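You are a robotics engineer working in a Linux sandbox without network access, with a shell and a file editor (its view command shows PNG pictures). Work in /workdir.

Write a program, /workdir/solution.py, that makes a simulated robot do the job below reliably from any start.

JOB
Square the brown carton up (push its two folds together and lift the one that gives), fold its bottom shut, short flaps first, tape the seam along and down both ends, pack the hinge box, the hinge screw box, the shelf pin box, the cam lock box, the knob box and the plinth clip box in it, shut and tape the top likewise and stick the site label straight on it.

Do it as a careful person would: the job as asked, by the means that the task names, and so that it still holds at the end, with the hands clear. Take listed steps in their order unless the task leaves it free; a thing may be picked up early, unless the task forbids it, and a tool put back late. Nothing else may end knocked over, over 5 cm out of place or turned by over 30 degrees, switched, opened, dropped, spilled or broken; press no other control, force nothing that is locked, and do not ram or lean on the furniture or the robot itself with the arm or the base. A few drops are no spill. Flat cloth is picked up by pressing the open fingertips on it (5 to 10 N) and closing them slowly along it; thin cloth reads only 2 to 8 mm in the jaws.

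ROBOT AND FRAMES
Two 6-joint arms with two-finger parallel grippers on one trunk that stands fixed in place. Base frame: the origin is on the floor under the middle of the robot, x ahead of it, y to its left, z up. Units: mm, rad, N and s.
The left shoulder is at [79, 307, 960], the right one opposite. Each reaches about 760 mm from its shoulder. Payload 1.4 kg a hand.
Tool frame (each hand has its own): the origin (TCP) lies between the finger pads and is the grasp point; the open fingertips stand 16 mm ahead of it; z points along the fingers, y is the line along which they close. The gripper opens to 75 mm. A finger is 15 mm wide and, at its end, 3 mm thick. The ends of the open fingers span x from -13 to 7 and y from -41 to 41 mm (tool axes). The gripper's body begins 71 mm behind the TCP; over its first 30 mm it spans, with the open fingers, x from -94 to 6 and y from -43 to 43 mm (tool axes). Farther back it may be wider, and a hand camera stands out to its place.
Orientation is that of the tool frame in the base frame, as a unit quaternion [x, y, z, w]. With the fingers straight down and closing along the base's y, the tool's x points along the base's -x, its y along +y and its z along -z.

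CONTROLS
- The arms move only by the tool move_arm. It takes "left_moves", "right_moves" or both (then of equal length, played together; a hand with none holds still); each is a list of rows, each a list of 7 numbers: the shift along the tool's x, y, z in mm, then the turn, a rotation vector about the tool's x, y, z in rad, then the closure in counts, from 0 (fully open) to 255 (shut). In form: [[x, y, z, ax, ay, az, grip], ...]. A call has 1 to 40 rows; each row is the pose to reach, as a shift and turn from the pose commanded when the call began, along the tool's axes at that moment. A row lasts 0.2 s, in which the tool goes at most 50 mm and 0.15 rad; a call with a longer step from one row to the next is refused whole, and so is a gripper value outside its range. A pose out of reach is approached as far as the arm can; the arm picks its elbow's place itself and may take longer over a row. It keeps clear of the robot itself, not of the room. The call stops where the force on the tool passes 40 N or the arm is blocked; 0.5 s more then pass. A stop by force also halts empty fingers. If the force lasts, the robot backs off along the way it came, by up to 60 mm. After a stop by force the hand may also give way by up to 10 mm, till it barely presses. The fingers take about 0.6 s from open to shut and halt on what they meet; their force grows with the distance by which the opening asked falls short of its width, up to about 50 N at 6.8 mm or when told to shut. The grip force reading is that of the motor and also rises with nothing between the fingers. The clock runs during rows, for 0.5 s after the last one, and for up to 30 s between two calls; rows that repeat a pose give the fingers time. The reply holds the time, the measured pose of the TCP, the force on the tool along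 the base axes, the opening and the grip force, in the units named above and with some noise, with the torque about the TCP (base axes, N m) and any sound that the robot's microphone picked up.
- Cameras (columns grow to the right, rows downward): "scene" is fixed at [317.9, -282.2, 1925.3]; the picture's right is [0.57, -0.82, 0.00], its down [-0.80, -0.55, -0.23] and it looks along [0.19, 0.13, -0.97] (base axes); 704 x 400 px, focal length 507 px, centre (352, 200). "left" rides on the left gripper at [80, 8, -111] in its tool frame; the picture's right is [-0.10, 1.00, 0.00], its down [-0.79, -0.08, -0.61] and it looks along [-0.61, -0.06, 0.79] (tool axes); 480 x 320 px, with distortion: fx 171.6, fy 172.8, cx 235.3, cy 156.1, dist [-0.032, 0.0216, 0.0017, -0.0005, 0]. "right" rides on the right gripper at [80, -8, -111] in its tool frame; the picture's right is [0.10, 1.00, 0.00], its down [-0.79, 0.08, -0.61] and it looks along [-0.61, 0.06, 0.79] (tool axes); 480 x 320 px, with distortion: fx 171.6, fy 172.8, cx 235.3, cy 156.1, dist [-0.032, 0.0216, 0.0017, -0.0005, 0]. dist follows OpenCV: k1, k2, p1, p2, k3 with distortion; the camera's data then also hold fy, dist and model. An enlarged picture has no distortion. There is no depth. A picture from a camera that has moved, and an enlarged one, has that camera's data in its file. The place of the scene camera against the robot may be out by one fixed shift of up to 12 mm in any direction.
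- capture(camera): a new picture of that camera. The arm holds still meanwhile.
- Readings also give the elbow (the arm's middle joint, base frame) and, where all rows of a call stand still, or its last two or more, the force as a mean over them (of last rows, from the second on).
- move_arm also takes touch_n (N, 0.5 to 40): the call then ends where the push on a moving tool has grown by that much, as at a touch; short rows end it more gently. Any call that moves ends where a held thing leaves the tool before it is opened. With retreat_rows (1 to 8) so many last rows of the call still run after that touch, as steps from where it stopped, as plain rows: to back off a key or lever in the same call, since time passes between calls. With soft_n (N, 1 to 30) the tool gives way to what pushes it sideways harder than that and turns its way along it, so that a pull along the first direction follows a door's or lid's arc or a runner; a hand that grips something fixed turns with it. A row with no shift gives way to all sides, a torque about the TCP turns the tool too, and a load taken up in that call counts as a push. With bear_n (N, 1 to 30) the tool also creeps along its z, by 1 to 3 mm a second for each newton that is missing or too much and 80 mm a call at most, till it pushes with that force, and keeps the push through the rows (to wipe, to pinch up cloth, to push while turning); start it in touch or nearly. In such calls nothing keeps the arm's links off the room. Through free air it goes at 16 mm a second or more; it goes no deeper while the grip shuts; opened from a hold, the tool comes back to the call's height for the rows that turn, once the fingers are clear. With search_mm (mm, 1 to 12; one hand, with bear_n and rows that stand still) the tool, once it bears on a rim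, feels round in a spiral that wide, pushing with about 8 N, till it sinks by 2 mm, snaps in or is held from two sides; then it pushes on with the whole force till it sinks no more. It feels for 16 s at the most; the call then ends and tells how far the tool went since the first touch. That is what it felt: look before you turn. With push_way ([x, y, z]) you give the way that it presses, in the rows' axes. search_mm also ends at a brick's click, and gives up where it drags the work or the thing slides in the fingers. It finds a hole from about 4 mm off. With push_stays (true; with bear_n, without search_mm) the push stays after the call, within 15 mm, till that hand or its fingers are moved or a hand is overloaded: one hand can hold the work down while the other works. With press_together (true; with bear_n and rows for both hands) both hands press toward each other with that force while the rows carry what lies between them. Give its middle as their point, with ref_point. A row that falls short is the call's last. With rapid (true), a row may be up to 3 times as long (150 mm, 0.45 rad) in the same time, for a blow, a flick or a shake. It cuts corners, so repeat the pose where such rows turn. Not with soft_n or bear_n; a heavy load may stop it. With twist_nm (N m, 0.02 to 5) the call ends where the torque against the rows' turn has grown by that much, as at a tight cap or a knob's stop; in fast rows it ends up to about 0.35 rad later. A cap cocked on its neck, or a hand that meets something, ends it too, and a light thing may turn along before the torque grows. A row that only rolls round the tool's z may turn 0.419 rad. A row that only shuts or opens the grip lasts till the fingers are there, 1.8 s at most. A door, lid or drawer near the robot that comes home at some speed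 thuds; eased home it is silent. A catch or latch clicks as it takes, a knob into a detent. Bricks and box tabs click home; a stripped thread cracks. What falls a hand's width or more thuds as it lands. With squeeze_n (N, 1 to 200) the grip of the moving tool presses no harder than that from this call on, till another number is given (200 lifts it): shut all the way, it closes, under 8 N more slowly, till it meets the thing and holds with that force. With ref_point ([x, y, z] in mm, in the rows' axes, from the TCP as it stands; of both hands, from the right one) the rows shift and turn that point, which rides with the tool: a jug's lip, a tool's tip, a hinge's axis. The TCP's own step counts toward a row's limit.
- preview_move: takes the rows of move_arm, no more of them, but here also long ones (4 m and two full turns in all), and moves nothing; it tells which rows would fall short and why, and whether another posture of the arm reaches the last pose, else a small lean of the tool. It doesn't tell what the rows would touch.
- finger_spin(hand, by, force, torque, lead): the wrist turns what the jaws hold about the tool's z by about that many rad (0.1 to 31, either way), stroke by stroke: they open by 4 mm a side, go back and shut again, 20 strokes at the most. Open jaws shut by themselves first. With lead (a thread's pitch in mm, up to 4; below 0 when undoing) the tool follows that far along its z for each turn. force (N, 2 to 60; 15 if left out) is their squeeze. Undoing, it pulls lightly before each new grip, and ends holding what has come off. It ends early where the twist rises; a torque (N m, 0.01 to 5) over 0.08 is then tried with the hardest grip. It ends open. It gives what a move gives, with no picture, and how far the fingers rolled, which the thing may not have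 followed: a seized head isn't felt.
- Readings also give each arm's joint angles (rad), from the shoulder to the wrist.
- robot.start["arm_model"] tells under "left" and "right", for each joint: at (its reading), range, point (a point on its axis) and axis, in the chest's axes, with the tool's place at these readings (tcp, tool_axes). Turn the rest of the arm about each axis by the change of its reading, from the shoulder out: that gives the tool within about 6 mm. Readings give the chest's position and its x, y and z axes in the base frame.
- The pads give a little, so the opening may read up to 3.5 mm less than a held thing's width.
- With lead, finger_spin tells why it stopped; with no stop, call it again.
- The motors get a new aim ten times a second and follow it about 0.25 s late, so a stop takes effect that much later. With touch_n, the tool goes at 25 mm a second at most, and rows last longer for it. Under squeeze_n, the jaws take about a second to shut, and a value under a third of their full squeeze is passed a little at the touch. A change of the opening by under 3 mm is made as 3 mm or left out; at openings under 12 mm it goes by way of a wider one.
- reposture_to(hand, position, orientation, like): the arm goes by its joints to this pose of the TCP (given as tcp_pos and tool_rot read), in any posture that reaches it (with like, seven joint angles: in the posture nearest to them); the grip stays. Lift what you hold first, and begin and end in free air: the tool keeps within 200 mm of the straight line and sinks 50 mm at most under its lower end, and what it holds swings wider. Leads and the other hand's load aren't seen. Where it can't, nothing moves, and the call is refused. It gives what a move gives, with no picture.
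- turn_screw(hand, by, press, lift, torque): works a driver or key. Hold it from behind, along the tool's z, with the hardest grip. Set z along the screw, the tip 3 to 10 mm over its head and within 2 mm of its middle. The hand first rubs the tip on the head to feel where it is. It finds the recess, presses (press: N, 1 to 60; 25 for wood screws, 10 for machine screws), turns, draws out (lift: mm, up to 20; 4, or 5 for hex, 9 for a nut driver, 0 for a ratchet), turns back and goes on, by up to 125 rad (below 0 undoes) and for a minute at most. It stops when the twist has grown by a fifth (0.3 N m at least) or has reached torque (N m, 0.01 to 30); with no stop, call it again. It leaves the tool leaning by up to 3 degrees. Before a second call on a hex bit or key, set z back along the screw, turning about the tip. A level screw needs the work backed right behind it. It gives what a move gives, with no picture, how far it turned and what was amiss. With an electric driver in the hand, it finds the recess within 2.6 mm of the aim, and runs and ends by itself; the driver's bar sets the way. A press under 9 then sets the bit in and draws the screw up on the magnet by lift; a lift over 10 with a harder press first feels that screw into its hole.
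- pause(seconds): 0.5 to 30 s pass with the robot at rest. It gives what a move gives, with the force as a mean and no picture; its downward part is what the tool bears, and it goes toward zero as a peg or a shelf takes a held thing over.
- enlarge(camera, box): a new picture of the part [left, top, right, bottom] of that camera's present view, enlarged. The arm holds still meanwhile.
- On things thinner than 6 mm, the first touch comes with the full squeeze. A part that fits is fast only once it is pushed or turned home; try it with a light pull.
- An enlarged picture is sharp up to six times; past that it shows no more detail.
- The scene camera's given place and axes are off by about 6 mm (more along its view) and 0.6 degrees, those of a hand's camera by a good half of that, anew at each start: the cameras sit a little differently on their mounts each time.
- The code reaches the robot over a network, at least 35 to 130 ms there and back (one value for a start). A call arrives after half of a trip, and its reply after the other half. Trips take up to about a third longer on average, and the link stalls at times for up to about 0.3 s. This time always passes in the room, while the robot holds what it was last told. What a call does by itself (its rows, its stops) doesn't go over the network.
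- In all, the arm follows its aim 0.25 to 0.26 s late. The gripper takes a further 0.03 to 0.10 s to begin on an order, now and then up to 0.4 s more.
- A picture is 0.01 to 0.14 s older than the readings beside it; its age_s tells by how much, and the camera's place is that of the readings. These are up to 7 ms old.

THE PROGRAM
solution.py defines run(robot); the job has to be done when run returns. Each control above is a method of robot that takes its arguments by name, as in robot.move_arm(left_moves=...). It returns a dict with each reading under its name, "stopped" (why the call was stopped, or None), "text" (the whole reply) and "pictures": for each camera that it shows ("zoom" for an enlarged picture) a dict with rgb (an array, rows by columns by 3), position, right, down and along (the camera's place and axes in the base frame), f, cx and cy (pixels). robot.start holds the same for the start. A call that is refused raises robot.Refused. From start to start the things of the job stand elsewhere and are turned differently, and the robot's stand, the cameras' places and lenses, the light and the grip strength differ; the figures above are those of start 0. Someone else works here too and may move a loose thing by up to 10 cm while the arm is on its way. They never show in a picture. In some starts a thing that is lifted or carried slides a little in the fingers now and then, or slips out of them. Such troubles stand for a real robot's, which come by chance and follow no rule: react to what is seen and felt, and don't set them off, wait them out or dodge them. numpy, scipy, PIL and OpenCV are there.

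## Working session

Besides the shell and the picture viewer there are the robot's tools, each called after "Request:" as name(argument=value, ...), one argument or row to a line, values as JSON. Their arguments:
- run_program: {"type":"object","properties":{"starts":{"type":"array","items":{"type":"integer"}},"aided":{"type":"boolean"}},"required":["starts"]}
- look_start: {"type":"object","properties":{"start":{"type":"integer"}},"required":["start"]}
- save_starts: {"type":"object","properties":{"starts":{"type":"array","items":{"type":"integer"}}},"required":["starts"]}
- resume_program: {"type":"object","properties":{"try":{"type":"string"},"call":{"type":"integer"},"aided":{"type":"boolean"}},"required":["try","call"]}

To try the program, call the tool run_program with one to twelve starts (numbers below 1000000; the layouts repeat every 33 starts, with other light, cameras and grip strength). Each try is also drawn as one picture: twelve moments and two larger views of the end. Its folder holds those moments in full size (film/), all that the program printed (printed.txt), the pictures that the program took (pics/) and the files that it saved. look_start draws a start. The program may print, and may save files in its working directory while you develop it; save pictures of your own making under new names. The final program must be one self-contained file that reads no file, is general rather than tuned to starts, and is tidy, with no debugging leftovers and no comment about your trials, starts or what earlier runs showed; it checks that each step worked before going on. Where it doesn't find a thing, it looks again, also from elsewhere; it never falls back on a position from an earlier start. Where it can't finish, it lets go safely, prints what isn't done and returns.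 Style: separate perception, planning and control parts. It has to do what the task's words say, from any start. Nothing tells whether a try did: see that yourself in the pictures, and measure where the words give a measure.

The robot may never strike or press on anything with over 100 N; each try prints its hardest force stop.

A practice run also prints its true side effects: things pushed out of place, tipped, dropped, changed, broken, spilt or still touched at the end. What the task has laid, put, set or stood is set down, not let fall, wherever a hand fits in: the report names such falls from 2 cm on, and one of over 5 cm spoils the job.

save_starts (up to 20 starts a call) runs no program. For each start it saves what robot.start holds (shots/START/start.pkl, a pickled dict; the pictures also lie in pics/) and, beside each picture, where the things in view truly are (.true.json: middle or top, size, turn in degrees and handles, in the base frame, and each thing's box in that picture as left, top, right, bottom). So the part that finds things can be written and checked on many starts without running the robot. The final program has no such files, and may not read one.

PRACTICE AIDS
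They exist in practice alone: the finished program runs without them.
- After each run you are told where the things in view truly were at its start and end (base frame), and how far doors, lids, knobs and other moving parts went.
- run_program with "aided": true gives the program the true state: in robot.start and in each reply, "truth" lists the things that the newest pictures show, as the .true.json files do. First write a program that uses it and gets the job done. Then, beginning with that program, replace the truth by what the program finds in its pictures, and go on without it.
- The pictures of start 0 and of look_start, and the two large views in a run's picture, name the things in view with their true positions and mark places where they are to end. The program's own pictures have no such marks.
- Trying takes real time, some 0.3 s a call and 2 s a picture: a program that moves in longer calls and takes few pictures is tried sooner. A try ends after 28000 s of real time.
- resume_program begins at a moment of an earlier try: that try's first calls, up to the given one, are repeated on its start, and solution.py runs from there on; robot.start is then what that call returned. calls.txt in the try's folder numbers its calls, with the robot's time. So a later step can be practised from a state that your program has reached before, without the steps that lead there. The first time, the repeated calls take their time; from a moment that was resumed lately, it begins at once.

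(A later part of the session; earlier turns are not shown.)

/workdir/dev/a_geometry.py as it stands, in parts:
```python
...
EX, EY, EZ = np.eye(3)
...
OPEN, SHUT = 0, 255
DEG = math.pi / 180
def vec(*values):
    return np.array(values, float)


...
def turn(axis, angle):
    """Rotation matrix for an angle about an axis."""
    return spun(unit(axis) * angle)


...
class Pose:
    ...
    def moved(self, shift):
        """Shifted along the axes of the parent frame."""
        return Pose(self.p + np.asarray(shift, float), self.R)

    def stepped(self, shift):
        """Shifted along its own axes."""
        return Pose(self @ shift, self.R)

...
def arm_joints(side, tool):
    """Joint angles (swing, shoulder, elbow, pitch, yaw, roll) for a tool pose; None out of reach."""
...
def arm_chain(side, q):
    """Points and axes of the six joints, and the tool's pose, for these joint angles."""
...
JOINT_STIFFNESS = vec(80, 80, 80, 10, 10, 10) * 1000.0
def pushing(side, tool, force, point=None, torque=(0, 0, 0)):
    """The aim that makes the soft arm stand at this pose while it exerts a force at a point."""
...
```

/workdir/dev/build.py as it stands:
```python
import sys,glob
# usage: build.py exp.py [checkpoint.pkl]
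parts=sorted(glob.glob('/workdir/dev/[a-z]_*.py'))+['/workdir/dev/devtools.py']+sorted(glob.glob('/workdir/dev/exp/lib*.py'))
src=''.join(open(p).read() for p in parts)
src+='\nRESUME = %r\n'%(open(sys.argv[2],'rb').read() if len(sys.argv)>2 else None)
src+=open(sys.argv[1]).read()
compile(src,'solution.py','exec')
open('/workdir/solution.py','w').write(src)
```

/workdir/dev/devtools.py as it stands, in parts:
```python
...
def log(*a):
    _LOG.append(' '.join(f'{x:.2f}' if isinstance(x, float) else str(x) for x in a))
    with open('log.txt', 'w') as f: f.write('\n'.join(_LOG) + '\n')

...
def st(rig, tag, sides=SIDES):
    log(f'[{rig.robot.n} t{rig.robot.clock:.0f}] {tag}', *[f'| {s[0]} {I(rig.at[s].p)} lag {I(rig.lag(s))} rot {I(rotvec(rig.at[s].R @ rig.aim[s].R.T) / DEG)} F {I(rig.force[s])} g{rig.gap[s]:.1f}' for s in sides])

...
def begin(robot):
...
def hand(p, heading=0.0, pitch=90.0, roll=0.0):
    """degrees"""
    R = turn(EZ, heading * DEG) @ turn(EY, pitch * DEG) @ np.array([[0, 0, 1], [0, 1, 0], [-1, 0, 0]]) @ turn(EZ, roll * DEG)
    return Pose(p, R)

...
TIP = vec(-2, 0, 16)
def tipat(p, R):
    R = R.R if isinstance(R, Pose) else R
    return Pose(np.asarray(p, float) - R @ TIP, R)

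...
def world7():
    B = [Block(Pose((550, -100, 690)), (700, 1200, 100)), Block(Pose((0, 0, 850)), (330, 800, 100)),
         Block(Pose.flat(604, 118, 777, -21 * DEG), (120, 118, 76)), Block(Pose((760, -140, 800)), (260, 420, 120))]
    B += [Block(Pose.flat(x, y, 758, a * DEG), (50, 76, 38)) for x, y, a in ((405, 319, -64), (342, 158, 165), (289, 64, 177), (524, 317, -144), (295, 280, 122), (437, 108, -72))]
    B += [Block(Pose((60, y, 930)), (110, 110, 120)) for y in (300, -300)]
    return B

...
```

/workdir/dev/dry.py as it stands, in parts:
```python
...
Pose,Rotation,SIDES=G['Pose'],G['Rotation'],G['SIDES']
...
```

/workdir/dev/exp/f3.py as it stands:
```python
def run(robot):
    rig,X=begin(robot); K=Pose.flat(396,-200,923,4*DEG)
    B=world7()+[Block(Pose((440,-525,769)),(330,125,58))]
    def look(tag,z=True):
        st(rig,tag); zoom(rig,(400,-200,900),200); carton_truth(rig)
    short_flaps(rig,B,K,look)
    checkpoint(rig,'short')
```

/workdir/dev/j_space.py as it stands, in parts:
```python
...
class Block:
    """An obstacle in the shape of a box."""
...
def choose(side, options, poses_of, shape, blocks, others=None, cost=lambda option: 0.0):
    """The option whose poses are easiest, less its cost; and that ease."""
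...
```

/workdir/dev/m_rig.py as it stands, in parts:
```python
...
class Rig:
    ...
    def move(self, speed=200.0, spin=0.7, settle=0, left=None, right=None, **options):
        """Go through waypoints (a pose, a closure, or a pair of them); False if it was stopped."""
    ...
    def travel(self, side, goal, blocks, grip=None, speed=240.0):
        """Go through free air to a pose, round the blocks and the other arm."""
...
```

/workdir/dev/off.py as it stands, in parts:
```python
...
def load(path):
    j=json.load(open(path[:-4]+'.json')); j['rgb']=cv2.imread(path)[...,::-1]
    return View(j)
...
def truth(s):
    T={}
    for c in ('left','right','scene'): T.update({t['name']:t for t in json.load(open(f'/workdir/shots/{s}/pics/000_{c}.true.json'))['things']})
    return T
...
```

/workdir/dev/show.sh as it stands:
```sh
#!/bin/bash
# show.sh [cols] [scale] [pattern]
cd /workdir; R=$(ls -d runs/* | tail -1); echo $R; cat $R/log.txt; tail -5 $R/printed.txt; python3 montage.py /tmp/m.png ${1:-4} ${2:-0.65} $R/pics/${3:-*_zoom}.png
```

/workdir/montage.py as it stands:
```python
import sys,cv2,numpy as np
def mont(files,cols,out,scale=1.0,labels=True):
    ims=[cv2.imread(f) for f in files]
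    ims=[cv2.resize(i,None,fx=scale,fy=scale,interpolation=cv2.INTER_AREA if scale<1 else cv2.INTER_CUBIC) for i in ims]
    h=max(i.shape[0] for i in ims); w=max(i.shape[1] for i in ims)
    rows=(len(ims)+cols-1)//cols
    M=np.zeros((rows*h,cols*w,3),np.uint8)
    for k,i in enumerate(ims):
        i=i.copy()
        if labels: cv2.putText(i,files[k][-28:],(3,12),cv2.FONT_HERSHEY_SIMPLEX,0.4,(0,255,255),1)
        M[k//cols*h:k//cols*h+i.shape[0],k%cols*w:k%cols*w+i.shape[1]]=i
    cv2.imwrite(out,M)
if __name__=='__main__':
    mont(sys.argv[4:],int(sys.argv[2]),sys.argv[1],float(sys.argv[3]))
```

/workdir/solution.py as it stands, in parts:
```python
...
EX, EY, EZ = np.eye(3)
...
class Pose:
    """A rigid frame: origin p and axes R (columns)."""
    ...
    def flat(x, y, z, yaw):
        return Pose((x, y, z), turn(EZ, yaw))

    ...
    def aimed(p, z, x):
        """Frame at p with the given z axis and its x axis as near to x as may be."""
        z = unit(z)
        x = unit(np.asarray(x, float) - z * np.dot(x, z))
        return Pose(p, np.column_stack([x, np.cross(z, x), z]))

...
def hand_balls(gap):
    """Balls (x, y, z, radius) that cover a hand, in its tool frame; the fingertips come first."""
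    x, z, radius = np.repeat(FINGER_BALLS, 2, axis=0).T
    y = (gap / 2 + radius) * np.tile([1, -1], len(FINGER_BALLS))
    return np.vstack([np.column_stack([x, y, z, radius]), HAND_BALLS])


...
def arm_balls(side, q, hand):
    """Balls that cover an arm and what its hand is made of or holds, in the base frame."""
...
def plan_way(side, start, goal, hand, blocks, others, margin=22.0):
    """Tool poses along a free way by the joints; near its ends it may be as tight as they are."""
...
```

View /tmp/m.png

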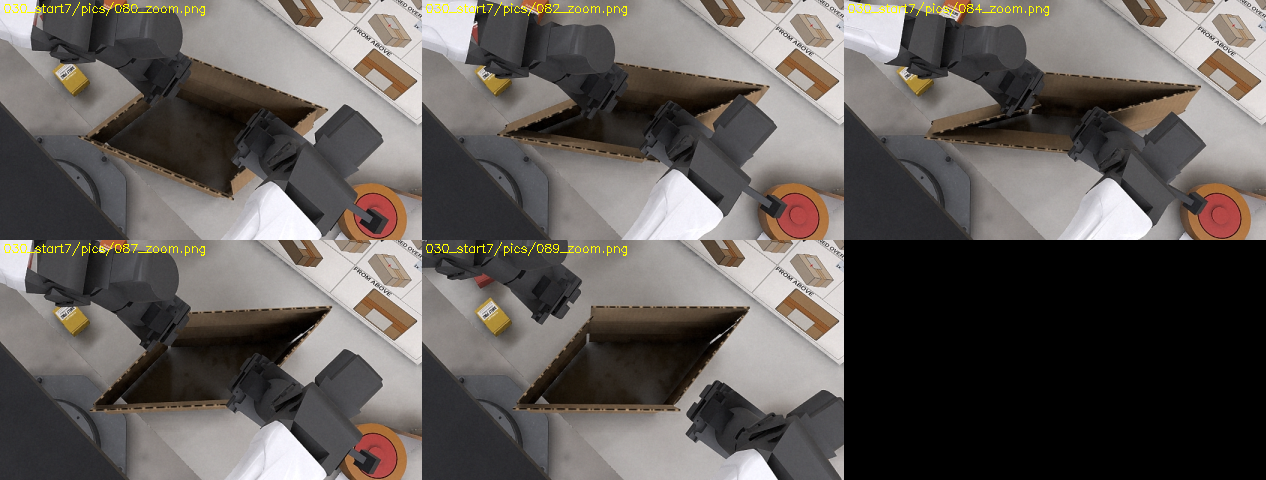

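```bash
cd /workdir/dev
cat > exp/f4.py <<'E'
def force_of(rig,s,point):
    q=arm_joints(s,rig.at[s]); dq=arm_joints(s,rig.aim[s])-q; pts,ax,_=arm_chain(s,q)
    J=np.cross(ax,point-pts); w=vec(1,1,1,4,4,4)
    return np.linalg.lstsq(J*w[:,None],dq*JOINT_STIFFNESS*w,rcond=None)[0]
def run(robot):
    rig,X=begin(robot); B=world7()
    Lp=tipat((410,-40,751),hand((0,0,0),-45,70))
    rig.travel('left',Lp.moved((0,0,30)),B,0); rig.move(left=[Lp.moved((0,0,-4)),pushing('left',Lp,vec(0,0,-25))],speed=40)
    for name,R in (('vert',hand((0,0,0),0,90).R),('straight30',hand((0,0,0),0,60).R),('slant25',hand((0,0,0),0,115).R),('back20',turn(EX,20*DEG)@hand((0,0,0),0,90).R),('back45',turn(EX,45*DEG)@hand((0,0,0),0,85).R)):
        P=tipat((390,-270,754),R)
        rig.move(right=[rig.aim['right'].moved((0,0,50)),(P.moved((0,0,30)),SHUT)])
        A=pushing('right',P,vec(0,0,-12),P@TIP)
        rig.move(right=[P.moved((0,0,-4)),A],speed=40)
        d=EX if name[0]=='b' else EY
        for u,n in ((0,0),(14,0),(14,15),(40,0),(70,0),(70,15),(-10,0),(-50,0),(-50,15)):
            rig.move(right=A.moved(d*u),speed=40,settle=n)
            log(name,u,n,'tip',rig.at['right']@TIP-P@TIP,'F',force_of(rig,'right',rig.at['right']@TIP),'left',rig.at['left'].p[:2])
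E
python3 build.py exp/f4.py && python3 dry.py 2>&1 | tail -4
```

```text
dry ok 129 s
```

Request:
run_program(
  starts=[7],
  aided=true,
)

```text
start 7: the program crashed; ended at 3 s after 3 calls; force stops 0; side effects: none; picture: runs/031_start7/film.png
truly, at the start (base frame, mm): brown carton middle [411.0, -120.0, 742.0], turned -90.0 degrees; hinge box middle [405.0, 319.0, 758.0], turned -64.0 degrees; brown carton inside top [366.0, -120.0, 828.0], turned -90.0 degrees; hinge screw box middle [342.0, 158.0, 756.0], turned 165.0 degrees; shelf pin box middle [289.0, 64.0, 754.0], turned 177.0 degrees; cam lock box middle [524.0, 317.0, 757.0], turned -144.0 degrees; knob box middle [295.0, 280.0, 759.0], turned 122.0 degrees; plinth clip box middle [437.0, 108.0, 757.0], turned -72.0 degrees; site label middle [580.0, 127.0, 815.0], turned -111.0 degrees; brown carton left bottom flap middle [321.0, -84.0, 749.0], turned to 0.0 degrees (shut 90.0, open 0.0); brown carton front bottom flap middle [317.0, -119.0, 742.0], turned to 0.0 degrees (shut 90.0, open 0.0); brown carton left wall middle [411.0, -85.0, 749.0], turned to 2.0 degrees (shut 90.0, open 0.0); brown carton back bottom flap middle [316.0, -289.0, 752.0], turned to 0.0 degrees (shut 90.0, open 0.0); brown carton left top flap middle [501.0, -86.0, 749.0], turned to 0.0 degrees (shut 90.0, open 0.0); brown carton front top flap middle [505.0, -121.0, 742.0], turned to 0.0 degrees (shut 90.0, open 0.0); brown carton back wall middle [410.0, -290.0, 752.0], turned to 178.0 degrees (shut 90.0, open 0.0)
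truly, at the end (base frame, mm): brown carton middle [411.0, -120.0, 742.0], turned -90.0 degrees; hinge box middle [405.0, 319.0, 758.0], turned -64.0 degrees; brown carton inside top [366.0, -120.0, 828.0], turned -90.0 degrees; hinge screw box middle [342.0, 158.0, 756.0], turned 165.0 degrees; shelf pin box middle [289.0, 64.0, 754.0], turned 177.0 degrees; cam lock box middle [524.0, 317.0, 757.0], turned -144.0 degrees; knob box middle [295.0, 280.0, 759.0], turned 122.0 degrees; plinth clip box middle [437.0, 108.0, 757.0], turned -72.0 degrees; site label middle [580.0, 127.0, 815.0], turned -111.0 degrees; brown carton left wall middle [411.0, -85.0, 749.0], turned to 2.0 degrees (shut 90.0, open 0.0); brown carton left bottom flap middle [321.0, -84.0, 749.0], turned to 0.0 degrees (shut 90.0, open 0.0); brown carton left top flap middle [501.0, -86.0, 749.0], turned to 0.0 degrees (shut 90.0, open 0.0); brown carton front bottom flap middle [317.0, -119.0, 742.0], turned to 0.0 degrees (shut 90.0, open 0.0); brown carton front top flap middle [505.0, -121.0, 742.0], turned to 0.0 degrees (shut 90.0, open 0.0); label feeder middle [604.0, 118.0, 777.0], turned -111.0 degrees; brown carton back bottom flap middle [316.0, -289.0, 752.0], turned to 0.0 degrees (shut 90.0, open 0.0)
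truly, parts that move: brown carton left bottom flap turns from 90 (shut) to 0 (open) degrees: 0 at the start, 0 to 0 on the way, 0 at the end; brown carton front bottom flap turns from 90 (shut) to 0 (open) degrees: 0 at the start, 0 to 0 on the way, 0 at the end; brown carton left wall turns from 90 (shut) to 0 (open) degrees: 2 at the start, 2 to 2 on the way, 2 at the end; brown carton back bottom flap turns from 90 (shut) to 0 (open) degrees: 0 at the start, 0 to 0 on the way, 0 at the end; brown carton left top flap turns from 90 (shut) to 0 (open) degrees: 0 at the start, 0 to 0 on the way, 0 at the end; brown carton front top flap turns from 90 (shut) to 0 (open) degrees: 0 at the start, 0 to 0 on the way, 0 at the end; brown carton back wall turns from 90 (shut) to 0 (open) degrees: 178 at the start, 178 to 178 on the way, 178 at the end
Traceback (most recent call last):
  File "solution.py", line 637, in run
    rig.travel('left',Lp.moved((0,0,30)),B,0); rig.move(left=[Lp.moved((0,0,-4)),pushing('left',Lp,vec(0,0,-25))],speed=40)
    ~~~~~~~~~~^^^^^^^^^^^^^^^^^^^^^^^^^^^^^^^
  File "solution.py", line 417, in travel
    raise Trouble(f"the {side} hand was stopped on its way")
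<run_path>.Trouble: the left hand was stopped on its way
```

```bash
cd /workdir; cat $(ls -d runs/* | tail -1)/log.txt
```

```text
   !! 3 move_arm left hand out of reach, approached as far as the arm can: row 5 (row 5: the arm would meet the other arm; short by 45.0 mm and 0.122 rad)
```

```bash
cd /workdir/dev; python3 - <<'E'
import pickle
s=pickle.load(open('/workdir/shots/7/start.pkl','rb')); print(s['left_tcp_pos'],s['right_tcp_pos'])
exec(open('/workdir/solution.py').read())
L=Pose.aimed(s['left_tcp_pos'],-EZ,-EX);R=Pose.aimed(s['right_tcp_pos'],-EZ,-EX)
O=arm_balls('right',arm_joints('right',R),hand_balls(75))
w=plan_way('left',L,tipat((410,-40,781),hand((0,0,0),-45,70)),hand_balls(75),world7(),O)
for p in w:
    A=arm_balls('left',arm_joints('left',p),hand_balls(75)); d=np.linalg.norm(A[:,None,:3]-O[None,:,:3],axis=-1)-A[:,None,3]-O[None,:,3]
    print(p.p,round(d.min()),np.unravel_index(d.argmin(),d.shape))
E
cat ../runs/031_start7/calls.txt
```

```text
[290.6, 163.2, 1022.8] [265.0, -65.9, 978.5]
[ 302.7  152.6 1011.5] 70 (np.int64(31), np.int64(31))
[314.1 141.8 999.9] 60 (np.int64(31), np.int64(31))
[325.  130.6 988. ] 50 (np.int64(31), np.int64(31))
[335.2 119.2 975.7] 42 (np.int64(31), np.int64(31))
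[344.8 107.7 963.1] 35 (np.int64(31), np.int64(31))
[353.6  95.9 950.2] 29 (np.int64(31), np.int64(31))
[361.8  84.  937.1] 26 (np.int64(31), np.int64(31))
[369.3  72.  923.7] 18 (np.int64(32), np.int64(31))
[376.1  59.9 910. ] 7 (np.int64(32), np.int64(31))
[382.2  47.8 896.2] -3 (np.int64(32), np.int64(31))
[387.6  35.7 882.2] -10 (np.int64(32), np.int64(31))
[392.3  23.6 868. ] -13 (np.int64(32), np.int64(31))
[396.2  11.7 853.7] -13 (np.int64(32), np.int64(31))
[399.4  -0.2 839.2] -8 (np.int64(32), np.int64(31))
[401.9 -11.9 824.7] -2 (np.int64(37), np.int64(31))
[403.7 -23.5 810. ] -15 (np.int64(32), np.int64(18))
[404.8 -34.8 795.4] -27 (np.int64(32), np.int64(18))
1 0.8 s reposture_to
2 1.6 s reposture_to
3 3.3 s move_arm
```

```bash
cd /workdir/dev; sed -i "s/^    Lp=tipat/    rig.travel('right',hand((390,-300,850),0,90),B)\n    Lp=tipat/; s/hand((0,0,0),-45,70)/hand((0,0,0),-60,55)/" exp/f4.py; python3 build.py exp/f4.py && python3 dry.py 2>&1 | tail -4
```

```text
dry ok 131 s
```

Request:
run_program(
  starts=[7],
  aided=true,
)

```text
start 7: the program ran to its end; ended at 135 s after 60 calls; force stops 0; side effects: site carton back is still touched; site carton left is still touched; picture: runs/032_start7/film.png
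truly, at the start (base frame, mm): brown carton middle [411.0, -120.0, 742.0], turned -90.0 degrees; hinge box middle [405.0, 319.0, 758.0], turned -64.0 degrees; brown carton inside top [366.0, -120.0, 828.0], turned -90.0 degrees; hinge screw box middle [342.0, 158.0, 756.0], turned 165.0 degrees; shelf pin box middle [289.0, 64.0, 754.0], turned 177.0 degrees; cam lock box middle [524.0, 317.0, 757.0], turned -144.0 degrees; knob box middle [295.0, 280.0, 759.0], turned 122.0 degrees; plinth clip box middle [437.0, 108.0, 757.0], turned -72.0 degrees; site label middle [580.0, 127.0, 815.0], turned -111.0 degrees; brown carton left bottom flap middle [321.0, -84.0, 749.0], turned to 0.0 degrees (shut 90.0, open 0.0); brown carton front bottom flap middle [317.0, -119.0, 742.0], turned to 0.0 degrees (shut 90.0, open 0.0); brown carton left wall middle [411.0, -85.0, 749.0], turned to 2.0 degrees (shut 90.0, open 0.0); brown carton back bottom flap middle [316.0, -289.0, 752.0], turned to 0.0 degrees (shut 90.0, open 0.0); brown carton left top flap middle [501.0, -86.0, 749.0], turned to 0.0 degrees (shut 90.0, open 0.0); brown carton front top flap middle [505.0, -121.0, 742.0], turned to 0.0 degrees (shut 90.0, open 0.0); brown carton back wall middle [410.0, -290.0, 752.0], turned to 178.0 degrees (shut 90.0, open 0.0)
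truly, at the end (base frame, mm): brown carton middle [410.0, -121.0, 742.0], turned -90.0 degrees; hinge box middle [405.0, 319.0, 758.0], turned -64.0 degrees; brown carton inside top [366.0, -121.0, 828.0], turned -90.0 degrees; hinge screw box middle [342.0, 158.0, 756.0], turned 165.0 degrees; shelf pin box middle [289.0, 64.0, 754.0], turned 177.0 degrees; cam lock box middle [524.0, 317.0, 757.0], turned -144.0 degrees; knob box middle [295.0, 280.0, 759.0], turned 122.0 degrees; plinth clip box middle [437.0, 108.0, 757.0], turned -72.0 degrees; site label middle [580.0, 127.0, 815.0], turned -111.0 degrees; brown carton back wall middle [409.0, -291.0, 752.0], turned to 178.0 degrees (shut 90.0, open 0.0); brown carton back bottom flap middle [315.0, -291.0, 752.0], turned to 0.0 degrees (shut 90.0, open 0.0); brown carton left wall middle [411.0, -86.0, 748.0], turned to 2.0 degrees (shut 90.0, open 0.0); brown carton left bottom flap middle [321.0, -86.0, 748.0], turned to 0.0 degrees (shut 90.0, open 0.0); brown carton left top flap middle [500.0, -87.0, 748.0], turned to 0.0 degrees (shut 90.0, open 0.0); brown carton front bottom flap middle [316.0, -121.0, 742.0], turned to 0.0 degrees (shut 90.0, open 0.0); brown carton front top flap middle [504.0, -122.0, 742.0], turned to 0.0 degrees (shut 90.0, open 0.0)
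truly, parts that move: brown carton left bottom flap turns from 90 (shut) to 0 (open) degrees: 0 at the start, 0 to 0 on the way, 0 at the end; brown carton front bottom flap turns from 90 (shut) to 0 (open) degrees: 0 at the start, 0 to 0 on the way, 0 at the end; brown carton left wall turns from 90 (shut) to 0 (open) degrees: 2 at the start, 2 to 2 on the way, 2 at the end; brown carton back bottom flap turns from 90 (shut) to 0 (open) degrees: 0 at the start, 0 to 0 on the way, 0 at the end; brown carton left top flap turns from 90 (shut) to 0 (open) degrees: 0 at the start, 0 to 0 on the way, 0 at the end; brown carton front top flap turns from 90 (shut) to 0 (open) degrees: 0 at the start, 0 to 0 on the way, 0 at the end; brown carton back wall turns from 90 (shut) to 0 (open) degrees: 178 at the start, 178 to 178 on the way, 178 at the end; brown carton back top flap turns from 90 (shut) to 0 (open) degrees: 0 at the start, 0 to 0 on the way, 0 at the end
```

```bash
cd /workdir; cat $(ls -d runs/* | tail -1)/log.txt
```

```text
vert 0 0 tip [ 0.6 -1.3 -2.3] F [ -0.2   0.1 -10.5] left [400.2 -24.6]
vert 14 0 tip [ 0.8  0.4 -2.2] F [ -0.3   2.2 -10.6] left [400.2 -24.6]
vert 14 15 tip [ 0.8  0.3 -2.1] F [ -0.3   2.2 -10.6] left [400.2 -24.6]
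vert 40 0 tip [ 1.   2.6 -1.5] F [ -0.7   6.5 -10.3] left [400.2 -24.5]
vert 70 0 tip [ 0.2 31.1 -0.9] F [ -0.9   6.9 -10.6] left [400.1 -24.4]
vert 70 15 tip [-0.4 34.  -1.5] F [ -0.8   6.4 -10.5] left [400.1 -24.4]
vert -10 0 tip [-1.2 22.9 -3. ] F [ 0.2 -6.  -8.9] left [400.1 -24.6]
vert -50 0 tip [ -0.6 -13.7  -2.8] F [-0.2 -6.9 -9.4] left [400.1 -24.7]
vert -50 15 tip [ -0.7 -15.   -3.1] F [-0.2 -6.7 -9.3] left [400.  -24.9]
straight30 0 0 tip [-0.7 -0.3  3.4] F [  3.    0.1 -18. ] left [400.2 -24.9]
straight30 14 0 tip [-0.9  1.8  3.7] F [  2.7   2.3 -18.1] left [400.1 -24.9]
straight30 14 15 tip [-0.8  1.8  3.7] F [  2.7   2.3 -18. ] left [400.1 -24.9]
straight30 40 0 tip [-0.4  4.4  4.4] F [  0.7   6.8 -16.3] left [400.1 -24.8]
straight30 70 0 tip [-0.8 14.4  5.7] F [ -1.4  10.9 -14.9] left [400.1 -24.7]
straight30 70 15 tip [-0.8 14.8  5.3] F [ -1.6  10.9 -14.5] left [400.  -24.5]
straight30 -10 0 tip [-1.5  6.   2.9] F [  2.6  -2.6 -16.7] left [400.1 -24.6]
straight30 -50 0 tip [-3.7 -9.1  1.9] F [  0.4  -8.6 -13.1] left [400.  -24.7]
straight30 -50 15 tip [ -3.9 -10.6   1.7] F [  0.5  -8.4 -13.3] left [400. -25.]
slant25 0 0 tip [ 2.4 -0.6 -1.8] F [ -0.2   0.1 -11.6] left [399.7 -25.1]
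slant25 14 0 tip [ 2.4  0.9 -1.8] F [ -0.2   2.  -11.5] left [399.7 -25.1]
slant25 14 15 tip [ 2.5  0.8 -1.8] F [ -0.2   2.1 -11.6] left [399.7 -25.1]
slant25 40 0 tip [ 3.   5.9 -1. ] F [ -0.3   5.7 -11.5] left [399.7 -25. ]
slant25 70 0 tip [ 4.9 28.8 -1.1] F [ -0.6   6.9 -11.4] left [399.7 -24.9]
slant25 70 15 tip [ 5.  30.1 -1.5] F [ -0.6   6.8 -11.3] left [399.7 -24.8]
slant25 -10 0 tip [ 4.1 21.7 -2.7] F [  0.3  -5.3 -11. ] left [399.7 -25. ]
slant25 -50 0 tip [ 5.8 -6.7 -2.5] F [ -0.1  -7.5 -11. ] left [399.7 -25.1]
slant25 -50 15 tip [ 6.  -8.5 -2.9] F [ -0.2  -7.3 -10.9] left [399.7 -25.3]
back20 0 0 tip [ 1.  -1.1 -4.1] F [-0.2 -0.3 -9.8] left [399.7 -25.3]
back20 14 0 tip [ 1.3 -1.5 -4.4] F [ 0.9 -0.3 -9.3] left [399.7 -25.3]
back20 14 15 tip [ 1.3 -1.5 -4.3] F [ 0.9 -0.2 -9.4] left [399.7 -25.3]
back20 40 0 tip [ 1.7 -1.1 -3.9] F [ 3.3 -0.5 -8.4] left [399.7 -25.3]
back20 70 0 tip [17.5 -2.9 -3.4] F [ 5.  -0.2 -7.6] left [399.9 -25.4]
back20 70 15 tip [18.6 -3.1 -3.7] F [ 4.9 -0.2 -7.6] left [400.  -25.4]
back20 -10 0 tip [16.  -4.4 -3.2] F [-2.2 -0.  -9.8] left [399.9 -25.4]
back20 -50 0 tip [13.4 -4.6 -2.1] F [-5.6 -1.2 -8.6] left [399.9 -25.5]
back20 -50 15 tip [12.8 -4.7 -2.1] F [-5.5 -1.2 -8.7] left [399.8 -25.5]
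back45 0 0 tip [-1.1 -3.1 -6.2] F [ -0.   -0.2 -10.1] left [399.7 -25.6]
back45 14 0 tip [-0.9 -2.  -6.7] F [  1.6  -0.1 -10. ] left [399.7 -25.6]
back45 14 15 tip [-0.8 -1.6 -6.6] F [ 1.6 -0.2 -9.9] left [399.7 -25.6]
back45 40 0 tip [18.3 -4.5 -6.6] F [ 2.8  0.7 -9.9] left [399.9 -25.7]
back45 70 0 tip [49.  -5.5 -6.8] F [ 2.9  0.5 -9.1] left [400.  -25.7]
back45 70 15 tip [49.3 -5.6 -6.9] F [ 2.9  0.5 -9. ] left [400.  -25.7]
back45 -10 0 tip [12.4 -8.6 -5.1] F [ -2.3   0.4 -10.6] left [399.9 -25.9]
back45 -50 0 tip [-26.8  -7.2  -5.5] F [ -2.8   0.6 -11.9] left [399.8 -25.9]
back45 -50 15 tip [-27.2  -7.1  -5.6] F [ -2.7   0.5 -11.8] left [399.8 -26. ]
```

```bash
cd /workdir/dev
cat >> devtools.py <<'E'

def force_of(rig, s, point=None):
    point = rig.at[s] @ TIP if point is None else point
    q = arm_joints(s, rig.at[s]); dq = arm_joints(s, rig.aim[s]) - q; pts, ax, _ = arm_chain(s, q)
    J = np.cross(ax, point - pts); w = vec(1, 1, 1, 4, 4, 4)
    return np.linalg.lstsq(J * w[:, None], dq * JOINT_STIFFNESS * w, rcond=None)[0]
E
sed -i 's/ F {I(rig.force\[s\])}/ push {I(force_of(rig, s))}/' devtools.py
cat > exp/lib2.py <<'E'
def g(mm): return int(np.clip(255-3.4*mm,0,255))
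def flap_point(K,o,half,a,r=60,off=5,shift=0):
    a*=DEG; return K@(o*(half-r*math.sin(a)+off*math.cos(a))+EZ*(r*math.cos(a)+off*math.sin(a))+shift)
def short_flaps(rig,B,K,look,deep=150):
    BB=B+[Block(K.stepped((0,0,-47)),(190,270,272))]; R={}; O=dict(left=EY,right=-EY)
    def mk(s,o,a,off=5): return tipat(flap_point(K,O[s],122,a,off=off),K.R@turn(EY,-o[1]*DEG)@hand((0,0,0),-90*O[s][1],90-max(o[0],62-a*.7)).R)
    for s in SIDES:
        R[s],e=choose(s,list(itertools.product((20,25,30,35),(-10,0,10,15,20))),lambda o:[mk(s,o,a,f) for a,f in ((0,30),(45,5),(90,5),(150,5))],hand_balls(0),B,None,lambda o:abs(o[0]-25)*.02+abs(o[1])*.02)
        log('plan',s,R[s],e)
    def P(s,a,off=5,f=0):
        p=mk(s,R[s],a,off); return pushing(s,p,-f*K.R@(O[s]*math.cos(a*DEG)+EZ*math.sin(a*DEG)),p@TIP)
    for s in SIDES: rig.travel(s,P(s,0,30),BB,SHUT)
    def both(A,f=0,**k): rig.move(**{s:[P(s,a,5,min(f,a/5)) for a in A] for s in SIDES},**k)
    both((0,15,30,45),4,speed=60,settle=1); look('45')
    both((60,75,90),4,speed=60,settle=1); look('90')
    both((105,120,135,deep),4,speed=60,settle=5); look('150')
    both((130,110,90,70,50,30),speed=100); look('back')
    rig.move(**{s:P(s,0,30) for s in SIDES}); look('away')
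E
python3 build.py exp/f3.py ../runs/028_start7/cp_stand.pkl && python3 dry.py 2>&1 | tail -4
```

```text
           ~~~~~~~~~^^^^^^^^^^^^^^^^^^^^^^^^^^^^^^^^^^^^^^^^^^^^^^^^^
  File "/workdir/solution.py", line 348, in move
    raise Trouble(f"the {side} hand cannot reach that far")
Trouble: the right hand cannot reach that far
```

```bash
cd /workdir/dev; cat > s5.py <<'E'
exec(open('/workdir/solution.py').read())
K=Pose.flat(396,-200,923,4*DEG)
for s,o in (('right',-EY),('left',EY)):
  for lean in (62,50,35):
    for tilt in (0,20,40):
        P=tipat(flap_point(K,o,122,0,off=30),K.R@turn(EY,-tilt*DEG)@hand((0,0,0),-90*o[1],90-lean).R); q=arm_joints(s,P)
        print(s,lean,tilt,None if q is None else q/DEG)
E
python3 s5.py
```

```text
right 62 0 [ -28.4   44.7   56.8  123.7   48.2 -143.5]
right 62 20 [ -31.9   34.1   75.2  111.9   54.1 -159.7]
right 62 40 [ -35.5   28.5   89.1  104.8   60.9 -179.8]
right 50 0 [ -24.8   36.3   62.   111.5   42.2 -130.6]
right 50 20 [ -28.9   22.5   83.8   94.6   49.7 -142.1]
right 50 40 [ -33.4   13.6  101.1   80.9   59.3 -155.6]
right 35 0 [ -19.1   27.4   68.7   99.2   31.8 -117.5]
right 35 20 [ -23.3   10.3   93.4   77.3   39.7 -124. ]
right 35 40 [ -28.3   -2.8  114.6   55.7   50.  -129.6]
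left 62 0 [-33.3  12.6 105.6  13.  -44.6  31.6]
left 62 20 [-37.6   5.5 118.1  -1.5 -33.7  41.5]
left 62 40 [-42.    1.6 130.  -18.6 -23.4  53.1]
left 50 0 [-36.6  17.4  91.2  33.6 -35.6  36.8]
left 50 20 [-41.9   7.6 107.6  15.4 -22.   43.2]
left 50 40 [-47.6   1.9 122.7  -4.7  -8.8  52.6]
left 35 0 [-41.   27.3  70.1  56.3 -23.9  39.3]
left 35 20 [-47.2  14.6  91.9  34.5  -8.1  42.3]
left 35 40 [-53.8   7.  110.4  12.    8.1  49.1]
```

```bash
cd /workdir/dev; python3 - <<'E'
s=open('exp/lib2.py').read()
s=s.replace("hand((0,0,0),-90*O[s][1],90-max(o[0],62-a*.7)).R)","hand((0,0,0),-90,90-max(o[0],62-a*.7) if s=='left' else 90+o[0]).R)")
open('exp/lib2.py','w').write(s)
E
python3 build.py exp/f3.py ../runs/028_start7/cp_stand.pkl && python3 dry.py 2>&1 | tail -4
```

```text
plan left (35, 15) 0.7024885791425494
plan right (20, 15) 1.0
dry ok 16 s
```

Request:
resume_program(
  try="028_start7",
  call=53,
  aided=true,
)

```text
start 7: the program ran to its end; ended at 96 s after 14 calls; force stops 0; side effects: none; picture: runs/033_start7/film.png
truly, at the start (base frame, mm): brown carton middle [411.0, -120.0, 742.0], turned -90.0 degrees; hinge box middle [405.0, 319.0, 758.0], turned -64.0 degrees; brown carton inside top [366.0, -120.0, 828.0], turned -90.0 degrees; hinge screw box middle [342.0, 158.0, 756.0], turned 165.0 degrees; shelf pin box middle [289.0, 64.0, 754.0], turned 177.0 degrees; cam lock box middle [524.0, 317.0, 757.0], turned -144.0 degrees; knob box middle [295.0, 280.0, 759.0], turned 122.0 degrees; plinth clip box middle [437.0, 108.0, 757.0], turned -72.0 degrees; site label middle [580.0, 127.0, 815.0], turned -111.0 degrees; brown carton left bottom flap middle [321.0, -84.0, 749.0], turned to 0.0 degrees (shut 90.0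, open 0.0); brown carton front bottom flap middle [317.0, -119.0, 742.0], turned to 0.0 degrees (shut 90.0, open 0.0); brown carton left wall middle [411.0, -85.0, 749.0], turned to 2.0 degrees (shut 90.0, open 0.0); brown carton back bottom flap middle [316.0, -289.0, 752.0], turned to 0.0 degrees (shut 90.0, open 0.0); brown carton left top flap middle [501.0, -86.0, 749.0], turned to 0.0 degrees (shut 90.0, open 0.0); brown carton front top flap middle [505.0, -121.0, 742.0], turned to 0.0 degrees (shut 90.0, open 0.0); brown carton back wall middle [410.0, -290.0, 752.0], turned to 178.0 degrees (shut 90.0, open 0.0)
truly, at the end (base frame, mm): brown carton middle [333.0, -288.0, 876.0], turned -9.0 degrees; hinge box middle [405.0, 319.0, 758.0], turned -64.0 degrees; brown carton inside top [346.0, -203.0, 921.0], turned -9.0 degrees; hinge screw box middle [342.0, 158.0, 756.0], turned 165.0 degrees; shelf pin box middle [289.0, 64.0, 754.0], turned 177.0 degrees; cam lock box middle [524.0, 317.0, 757.0], turned -144.0 degrees; knob box middle [295.0, 280.0, 759.0], turned 122.0 degrees; plinth clip box middle [437.0, 108.0, 757.0], turned -72.0 degrees; site label middle [580.0, 127.0, 815.0], turned -111.0 degrees; brown carton front bottom flap middle [333.0, -289.0, 970.0], turned to -0.9 degrees (shut 90.0, open 0.0); brown carton right bottom flap middle [522.0, -256.0, 966.0], turned to 1.2 degrees (shut 90.0, open 0.0); brown carton back bottom flap middle [472.0, -186.0, 970.0], turned to 0.0 degrees (shut 90.0, open 0.0); brown carton left bottom flap middle [284.0, -218.0, 966.0], turned to 1.4 degrees (shut 90.0, open 0.0); brown carton right wall middle [523.0, -257.0, 876.0], turned to 44.0 degrees (shut 90.0, open 0.0); brown carton back wall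 middle [472.0, -186.0, 876.0], turned to 136.0 degrees (shut 90.0, open 0.0); brown carton left wall middle [283.0, -218.0, 876.0], turned to 44.0 degrees (shut 90.0, open 0.0)
truly, parts that move: brown carton left bottom flap turns from 90 (shut) to 0 (open) degrees: 0 at the start, 0 to 4.5 on the way, 1.4 at the end; brown carton front bottom flap turns from 90 (shut) to 0 (open) degrees: 0 at the start, -2.5 to 0.3 on the way, -0.9 at the end; brown carton left wall turns from 90 (shut) to 0 (open) degrees: 2 at the start, 2 to 81.4 on the way, 44 at the end; brown carton back bottom flap turns from 90 (shut) to 0 (open) degrees: 0 at the start, -1.4 to 0 on the way, 0 at the end; brown carton left top flap turns from 90 (shut) to 0 (open) degrees: 0 at the start, 0 to 0.2 on the way, 0.2 at the end; brown carton front top flap turns from 90 (shut) to 0 (open) degrees: 0 at the start, 0 to 0 on the way, 0 at the end; brown carton back wall turns from 90 (shut) to 0 (open) degrees: 178 at the start, 98.6 to 178 on the way, 136 at the end; brown carton right bottom flap turns from 90 (shut) to 0 (open) degrees: -0 at the start, -0 to 2.8 on the way, 1.2 at the end
```

```bash
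cd /workdir/dev; ./show.sh 3 0.6
```

```text
runs/033_start7
plan left (35, 15) 0.70
plan right (20, 15) 1.00
[56 t86] 45 | l 382,-110,978 lag 3,4,8 rot 0,-1,0 push 1,-2,-2 g0.0 | r 399,-285,985 lag 8,-6,6 rot -1,-2,-1 push 0,2,-3 g0.0
    truth: carton [320.0, -186.0, 876.0] yaw -49.0 tilt 90, bbf -1.4, bw 147, fbf -2.5, lbf 4.5, lw 33.4, rbf 2.8, rw 33.4
[59 t88] 90 | l 386,-122,938 lag 9,-8,24 rot -4,-2,0 push 1,-1,-5 g0.0 | r 396,-274,935 lag 6,-4,4 rot 0,-2,-1 push 0,1,-2 g0.0
    truth: carton [305.0, -188.0, 876.0] yaw -39.0 tilt 90, bbf -1.3, bw 161, fbf -2.4, lbf 3.4, lw 19.3, rbf 1.4, rw 19.3
[61 t91] 150 | l 378,-73,861 lag 0,0,0 rot 0,0,0 push 0,0,0 g0.0 | r 403,-279,923 lag 2,29,44 rot 11,-4,2 push 4,-1,-15 g0.4
    truth: carton [313.0, -184.0, 876.0] yaw -39.0 tilt 90, bbf -1.1, bw 163, fbf -1.4, ltf 0.2, lw 16.8, rbf 1.3, rw 16.8
[63 t94] back | l 386,-92,986 lag 0,0,-2 rot 0,0,0 push 0,0,1 g0.0 | r 398,-300,992 lag -1,0,0 rot 0,0,0 push 0,0,0 g0.0
    truth: carton [333.0, -279.0, 883.0] yaw -9.0 tilt 93, bbf 0, bw 137, fbf -0.9, lbf 1.4, lw 43.2, rbf 1.2, rw 43.2
[65 t95] away | l 384,-35,987 lag 1,-2,-1 rot 0,0,0 push -1,2,1 g0.0 | r 402,-355,998 lag -1,1,0 rot 0,0,0 push 0,0,0 g0.0
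    truth: carton [333.0, -288.0, 876.0] yaw -9.0 tilt 90, bbf 0, bw 136, fbf -0.9, lbf 1.4, lw 44, rbf 1.2, rw 44
== checkpoint short call 67
```

View /tmp/m.png

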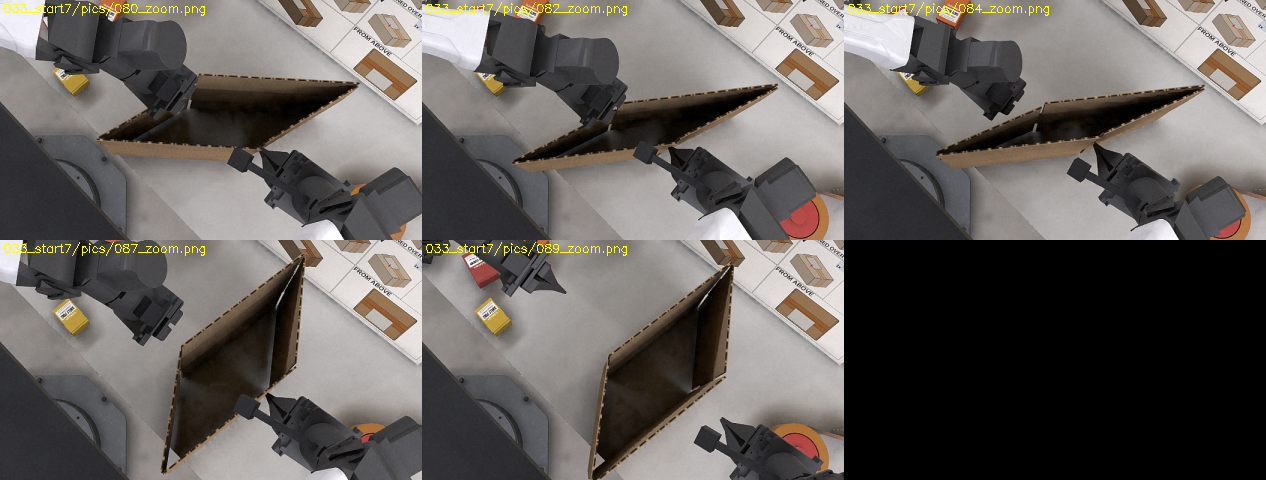

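```bash
cd /workdir/dev; cat > exp/f4.py <<'E'
def run(robot):
    rig,X=begin(robot); B=world7()
    rig.travel('right',hand((390,-300,850),0,90),B)
    Lp=tipat((410,-40,751),hand((0,0,0),-60,55))
    rig.travel('left',Lp.moved((0,0,30)),B,0); rig.move(left=[Lp.moved((0,0,-4)),pushing('left',Lp,vec(0,0,-25))],speed=40)
    for name,x,f,R in (('flap',315,12,hand((0,0,0),0,90).R),('flap light',315,5,hand((0,0,0),0,90).R),('wall light',400,5,hand((0,0,0),0,90).R),('str50',410,10,hand((0,0,0),0,45).R),('str30back15',400,10,turn(EX,15*DEG)@hand((0,0,0),0,60).R)):
        P=tipat((x,-270,754+(5 if name[0]=='s' else 0)),R)
        rig.move(right=[rig.aim['right'].moved((0,0,50)),(P.moved((0,0,30)),SHUT)])
        A=pushing('right',P,vec(0,0,-f),P@TIP)
        rig.move(right=[P.moved((0,0,-4)),A],speed=40)
        for u,n in ((0,0),(10,0),(10,15),(25,0),(60,0),(-50,0)):
            rig.move(right=A.moved(EY*u),speed=40,settle=n)
            log(name,u,n,'tip',rig.at['right']@TIP-P@TIP,'F',force_of(rig,'right'))
E
python3 build.py exp/f4.py && python3 dry.py 2>&1 | tail -4
```

```text
dry ok 86 s
```

Request:
run_program(
  starts=[7],
  aided=true,
)

```text
start 7: the program ran to its end; ended at 89 s after 45 calls; force stops 0; side effects: site carton back is still touched; site carton left is still touched; picture: runs/034_start7/film.png
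truly, at the start (base frame, mm): brown carton middle [411.0, -120.0, 742.0], turned -90.0 degrees; hinge box middle [405.0, 319.0, 758.0], turned -64.0 degrees; brown carton inside top [366.0, -120.0, 828.0], turned -90.0 degrees; hinge screw box middle [342.0, 158.0, 756.0], turned 165.0 degrees; shelf pin box middle [289.0, 64.0, 754.0], turned 177.0 degrees; cam lock box middle [524.0, 317.0, 757.0], turned -144.0 degrees; knob box middle [295.0, 280.0, 759.0], turned 122.0 degrees; plinth clip box middle [437.0, 108.0, 757.0], turned -72.0 degrees; site label middle [580.0, 127.0, 815.0], turned -111.0 degrees; brown carton left bottom flap middle [321.0, -84.0, 749.0], turned to 0.0 degrees (shut 90.0, open 0.0); brown carton front bottom flap middle [317.0, -119.0, 742.0], turned to 0.0 degrees (shut 90.0, open 0.0); brown carton left wall middle [411.0, -85.0, 749.0], turned to 2.0 degrees (shut 90.0, open 0.0); brown carton back bottom flap middle [316.0, -289.0, 752.0], turned to 0.0 degrees (shut 90.0, open 0.0); brown carton left top flap middle [501.0, -86.0, 749.0], turned to 0.0 degrees (shut 90.0, open 0.0); brown carton front top flap middle [505.0, -121.0, 742.0], turned to 0.0 degrees (shut 90.0, open 0.0); brown carton back wall middle [410.0, -290.0, 752.0], turned to 178.0 degrees (shut 90.0, open 0.0)
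truly, at the end (base frame, mm): brown carton middle [410.0, -120.0, 742.0], turned -90.0 degrees; hinge box middle [405.0, 319.0, 758.0], turned -64.0 degrees; brown carton inside top [366.0, -120.0, 828.0], turned -90.0 degrees; hinge screw box middle [342.0, 158.0, 756.0], turned 165.0 degrees; shelf pin box middle [289.0, 64.0, 754.0], turned 177.0 degrees; cam lock box middle [524.0, 317.0, 757.0], turned -144.0 degrees; knob box middle [295.0, 280.0, 759.0], turned 122.0 degrees; plinth clip box middle [437.0, 108.0, 757.0], turned -72.0 degrees; site label middle [580.0, 127.0, 815.0], turned -111.0 degrees; brown carton back wall middle [409.0, -290.0, 752.0], turned to 178.0 degrees (shut 90.0, open 0.0); brown carton left wall middle [411.0, -85.0, 748.0], turned to 2.0 degrees (shut 90.0, open 0.0); brown carton back bottom flap middle [315.0, -289.0, 751.0], turned to 0.4 degrees (shut 90.0, open 0.0); brown carton left bottom flap middle [321.0, -84.0, 748.0], turned to 0.0 degrees (shut 90.0, open 0.0); brown carton left top flap middle [500.0, -86.0, 748.0], turned to 0.0 degrees (shut 90.0, open 0.0); brown carton front bottom flap middle [316.0, -120.0, 742.0], turned to 0.0 degrees (shut 90.0, open 0.0); brown carton back top flap middle [503.0, -291.0, 752.0], turned to 0.0 degrees (shut 90.0, open 0.0)
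truly, parts that move: brown carton left bottom flap turns from 90 (shut) to 0 (open) degrees: 0 at the start, 0 to 0 on the way, 0 at the end; brown carton front bottom flap turns from 90 (shut) to 0 (open) degrees: 0 at the start, 0 to 0 on the way, 0 at the end; brown carton left wall turns from 90 (shut) to 0 (open) degrees: 2 at the start, 2 to 2 on the way, 2 at the end; brown carton back bottom flap turns from 90 (shut) to 0 (open) degrees: 0 at the start, 0 to 0.5 on the way, 0.4 at the end; brown carton left top flap turns from 90 (shut) to 0 (open) degrees: 0 at the start, 0 to 0 on the way, 0 at the end; brown carton front top flap turns from 90 (shut) to 0 (open) degrees: 0 at the start, 0 to 0 on the way, 0 at the end; brown carton back wall turns from 90 (shut) to 0 (open) degrees: 178 at the start, 178 to 178 on the way, 178 at the end; brown carton back top flap turns from 90 (shut) to 0 (open) degrees: 0 at the start, 0 to 0 on the way, 0 at the end
```

```bash
cd /workdir; cat $(ls -d runs/* | tail -1)/log.txt
```

```text
flap 0 0 tip [ 1.1 -0.5 -2.2] F [-0.1  0.  -9.9]
flap 10 0 tip [ 1.2  1.  -1.8] F [ -0.3   1.6 -10.3]
flap 10 15 tip [ 1.2  0.7 -1.8] F [ -0.3   1.7 -10.3]
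flap 25 0 tip [ 1.4  1.9 -1.4] F [ -0.5   4.3 -10.3]
flap 60 0 tip [ 0.3 23.4 -0.8] F [ -1.2   7.  -10. ]
flap -50 0 tip [ -0.4 -21.3  -2.7] F [-0.3 -6.2 -8.5]
flap light 0 0 tip [-0.3  0.5 -1.6] F [-0.  -0.2 -3.5]
flap light 10 0 tip [-0.2  3.8 -1.3] F [-0.1  1.3 -3.9]
flap light 10 15 tip [-0.3  6.5 -1.4] F [-0.1  0.7 -3.7]
flap light 25 0 tip [-0.1 15.  -1.3] F [-0.2  2.2 -3.9]
flap light 60 0 tip [-0.7 41.3 -1. ] F [-0.5  3.9 -4.2]
flap light -50 0 tip [  0.4 -31.   -2. ] F [-0.2 -4.2 -2.8]
wall light 0 0 tip [ 0.8  0.9 -1.4] F [-0.1 -0.2 -4.1]
wall light 10 0 tip [ 0.5  3.4 -1.6] F [-0.2  1.1 -4. ]
wall light 10 15 tip [ 0.7  3.3 -1.5] F [-0.2  1.1 -4.1]
wall light 25 0 tip [ 0.6  8.8 -1.4] F [-0.4  3.  -4.1]
wall light 60 0 tip [-1.1 41.5 -0.7] F [-0.4  3.4 -4.6]
wall light -50 0 tip [  0.6 -28.1  -2. ] F [-0.2 -4.3 -3.6]
str50 0 0 tip [-1.5 -0.2  1.1] F [  3.2   0.  -14.2]
str50 10 0 tip [-1.6  2.4  1.5] F [  3.7   1.4 -15. ]
str50 10 15 tip [-1.5  2.5  1.5] F [  3.6   1.4 -14.9]
str50 25 0 tip [-1.3  3.9  2.3] F [  3.2   4.1 -15.1]
str50 60 0 tip [-2.  17.   3.6] F [  0.6   8.8 -14.2]
str50 -50 0 tip [ -1.  -36.7   0. ] F [  0.8  -4.2 -11.3]
str30back15 0 0 tip [-3.3 -1.2 -3. ] F [-0.5  0.1 -8.4]
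str30back15 10 0 tip [-3.3  0.9 -2.5] F [  1.3   2.3 -11.6]
str30back15 10 15 tip [-3.3  0.8 -2.5] F [  1.3   2.3 -11.6]
str30back15 25 0 tip [-2.8  2.2 -2.2] F [  3.2   5.6 -15.3]
str30back15 60 0 tip [-1.9  5.  -1.2] F [  5.8  11.5 -21.4]
str30back15 -50 0 tip [-15.6 -32.7  -4.5] F [-0.7 -4.3 -8.2]
```

```bash
cd /workdir/dev; python3 - <<'E'
s=open('exp/lib2.py').read()
s=s.replace("    both((0,15,30,45),4,","    for a in (-10,-4,0,3,6,9,12,16,20): both((a,),4,speed=60); look(str(a)); log([rig.at[s]@TIP for s in SIDES],[rig.robot.truth[f'brown carton {s} wall']['centre'] for s in SIDES])\n    return\n    both((0,15,30,45),4,").replace("min(f,a/5)","np.clip(a/5,0,f)")
open('exp/lib2.py','w').write(s)
E
python3 build.py exp/f3.py ../runs/028_start7/cp_stand.pkl
```

```text
(no output)
```

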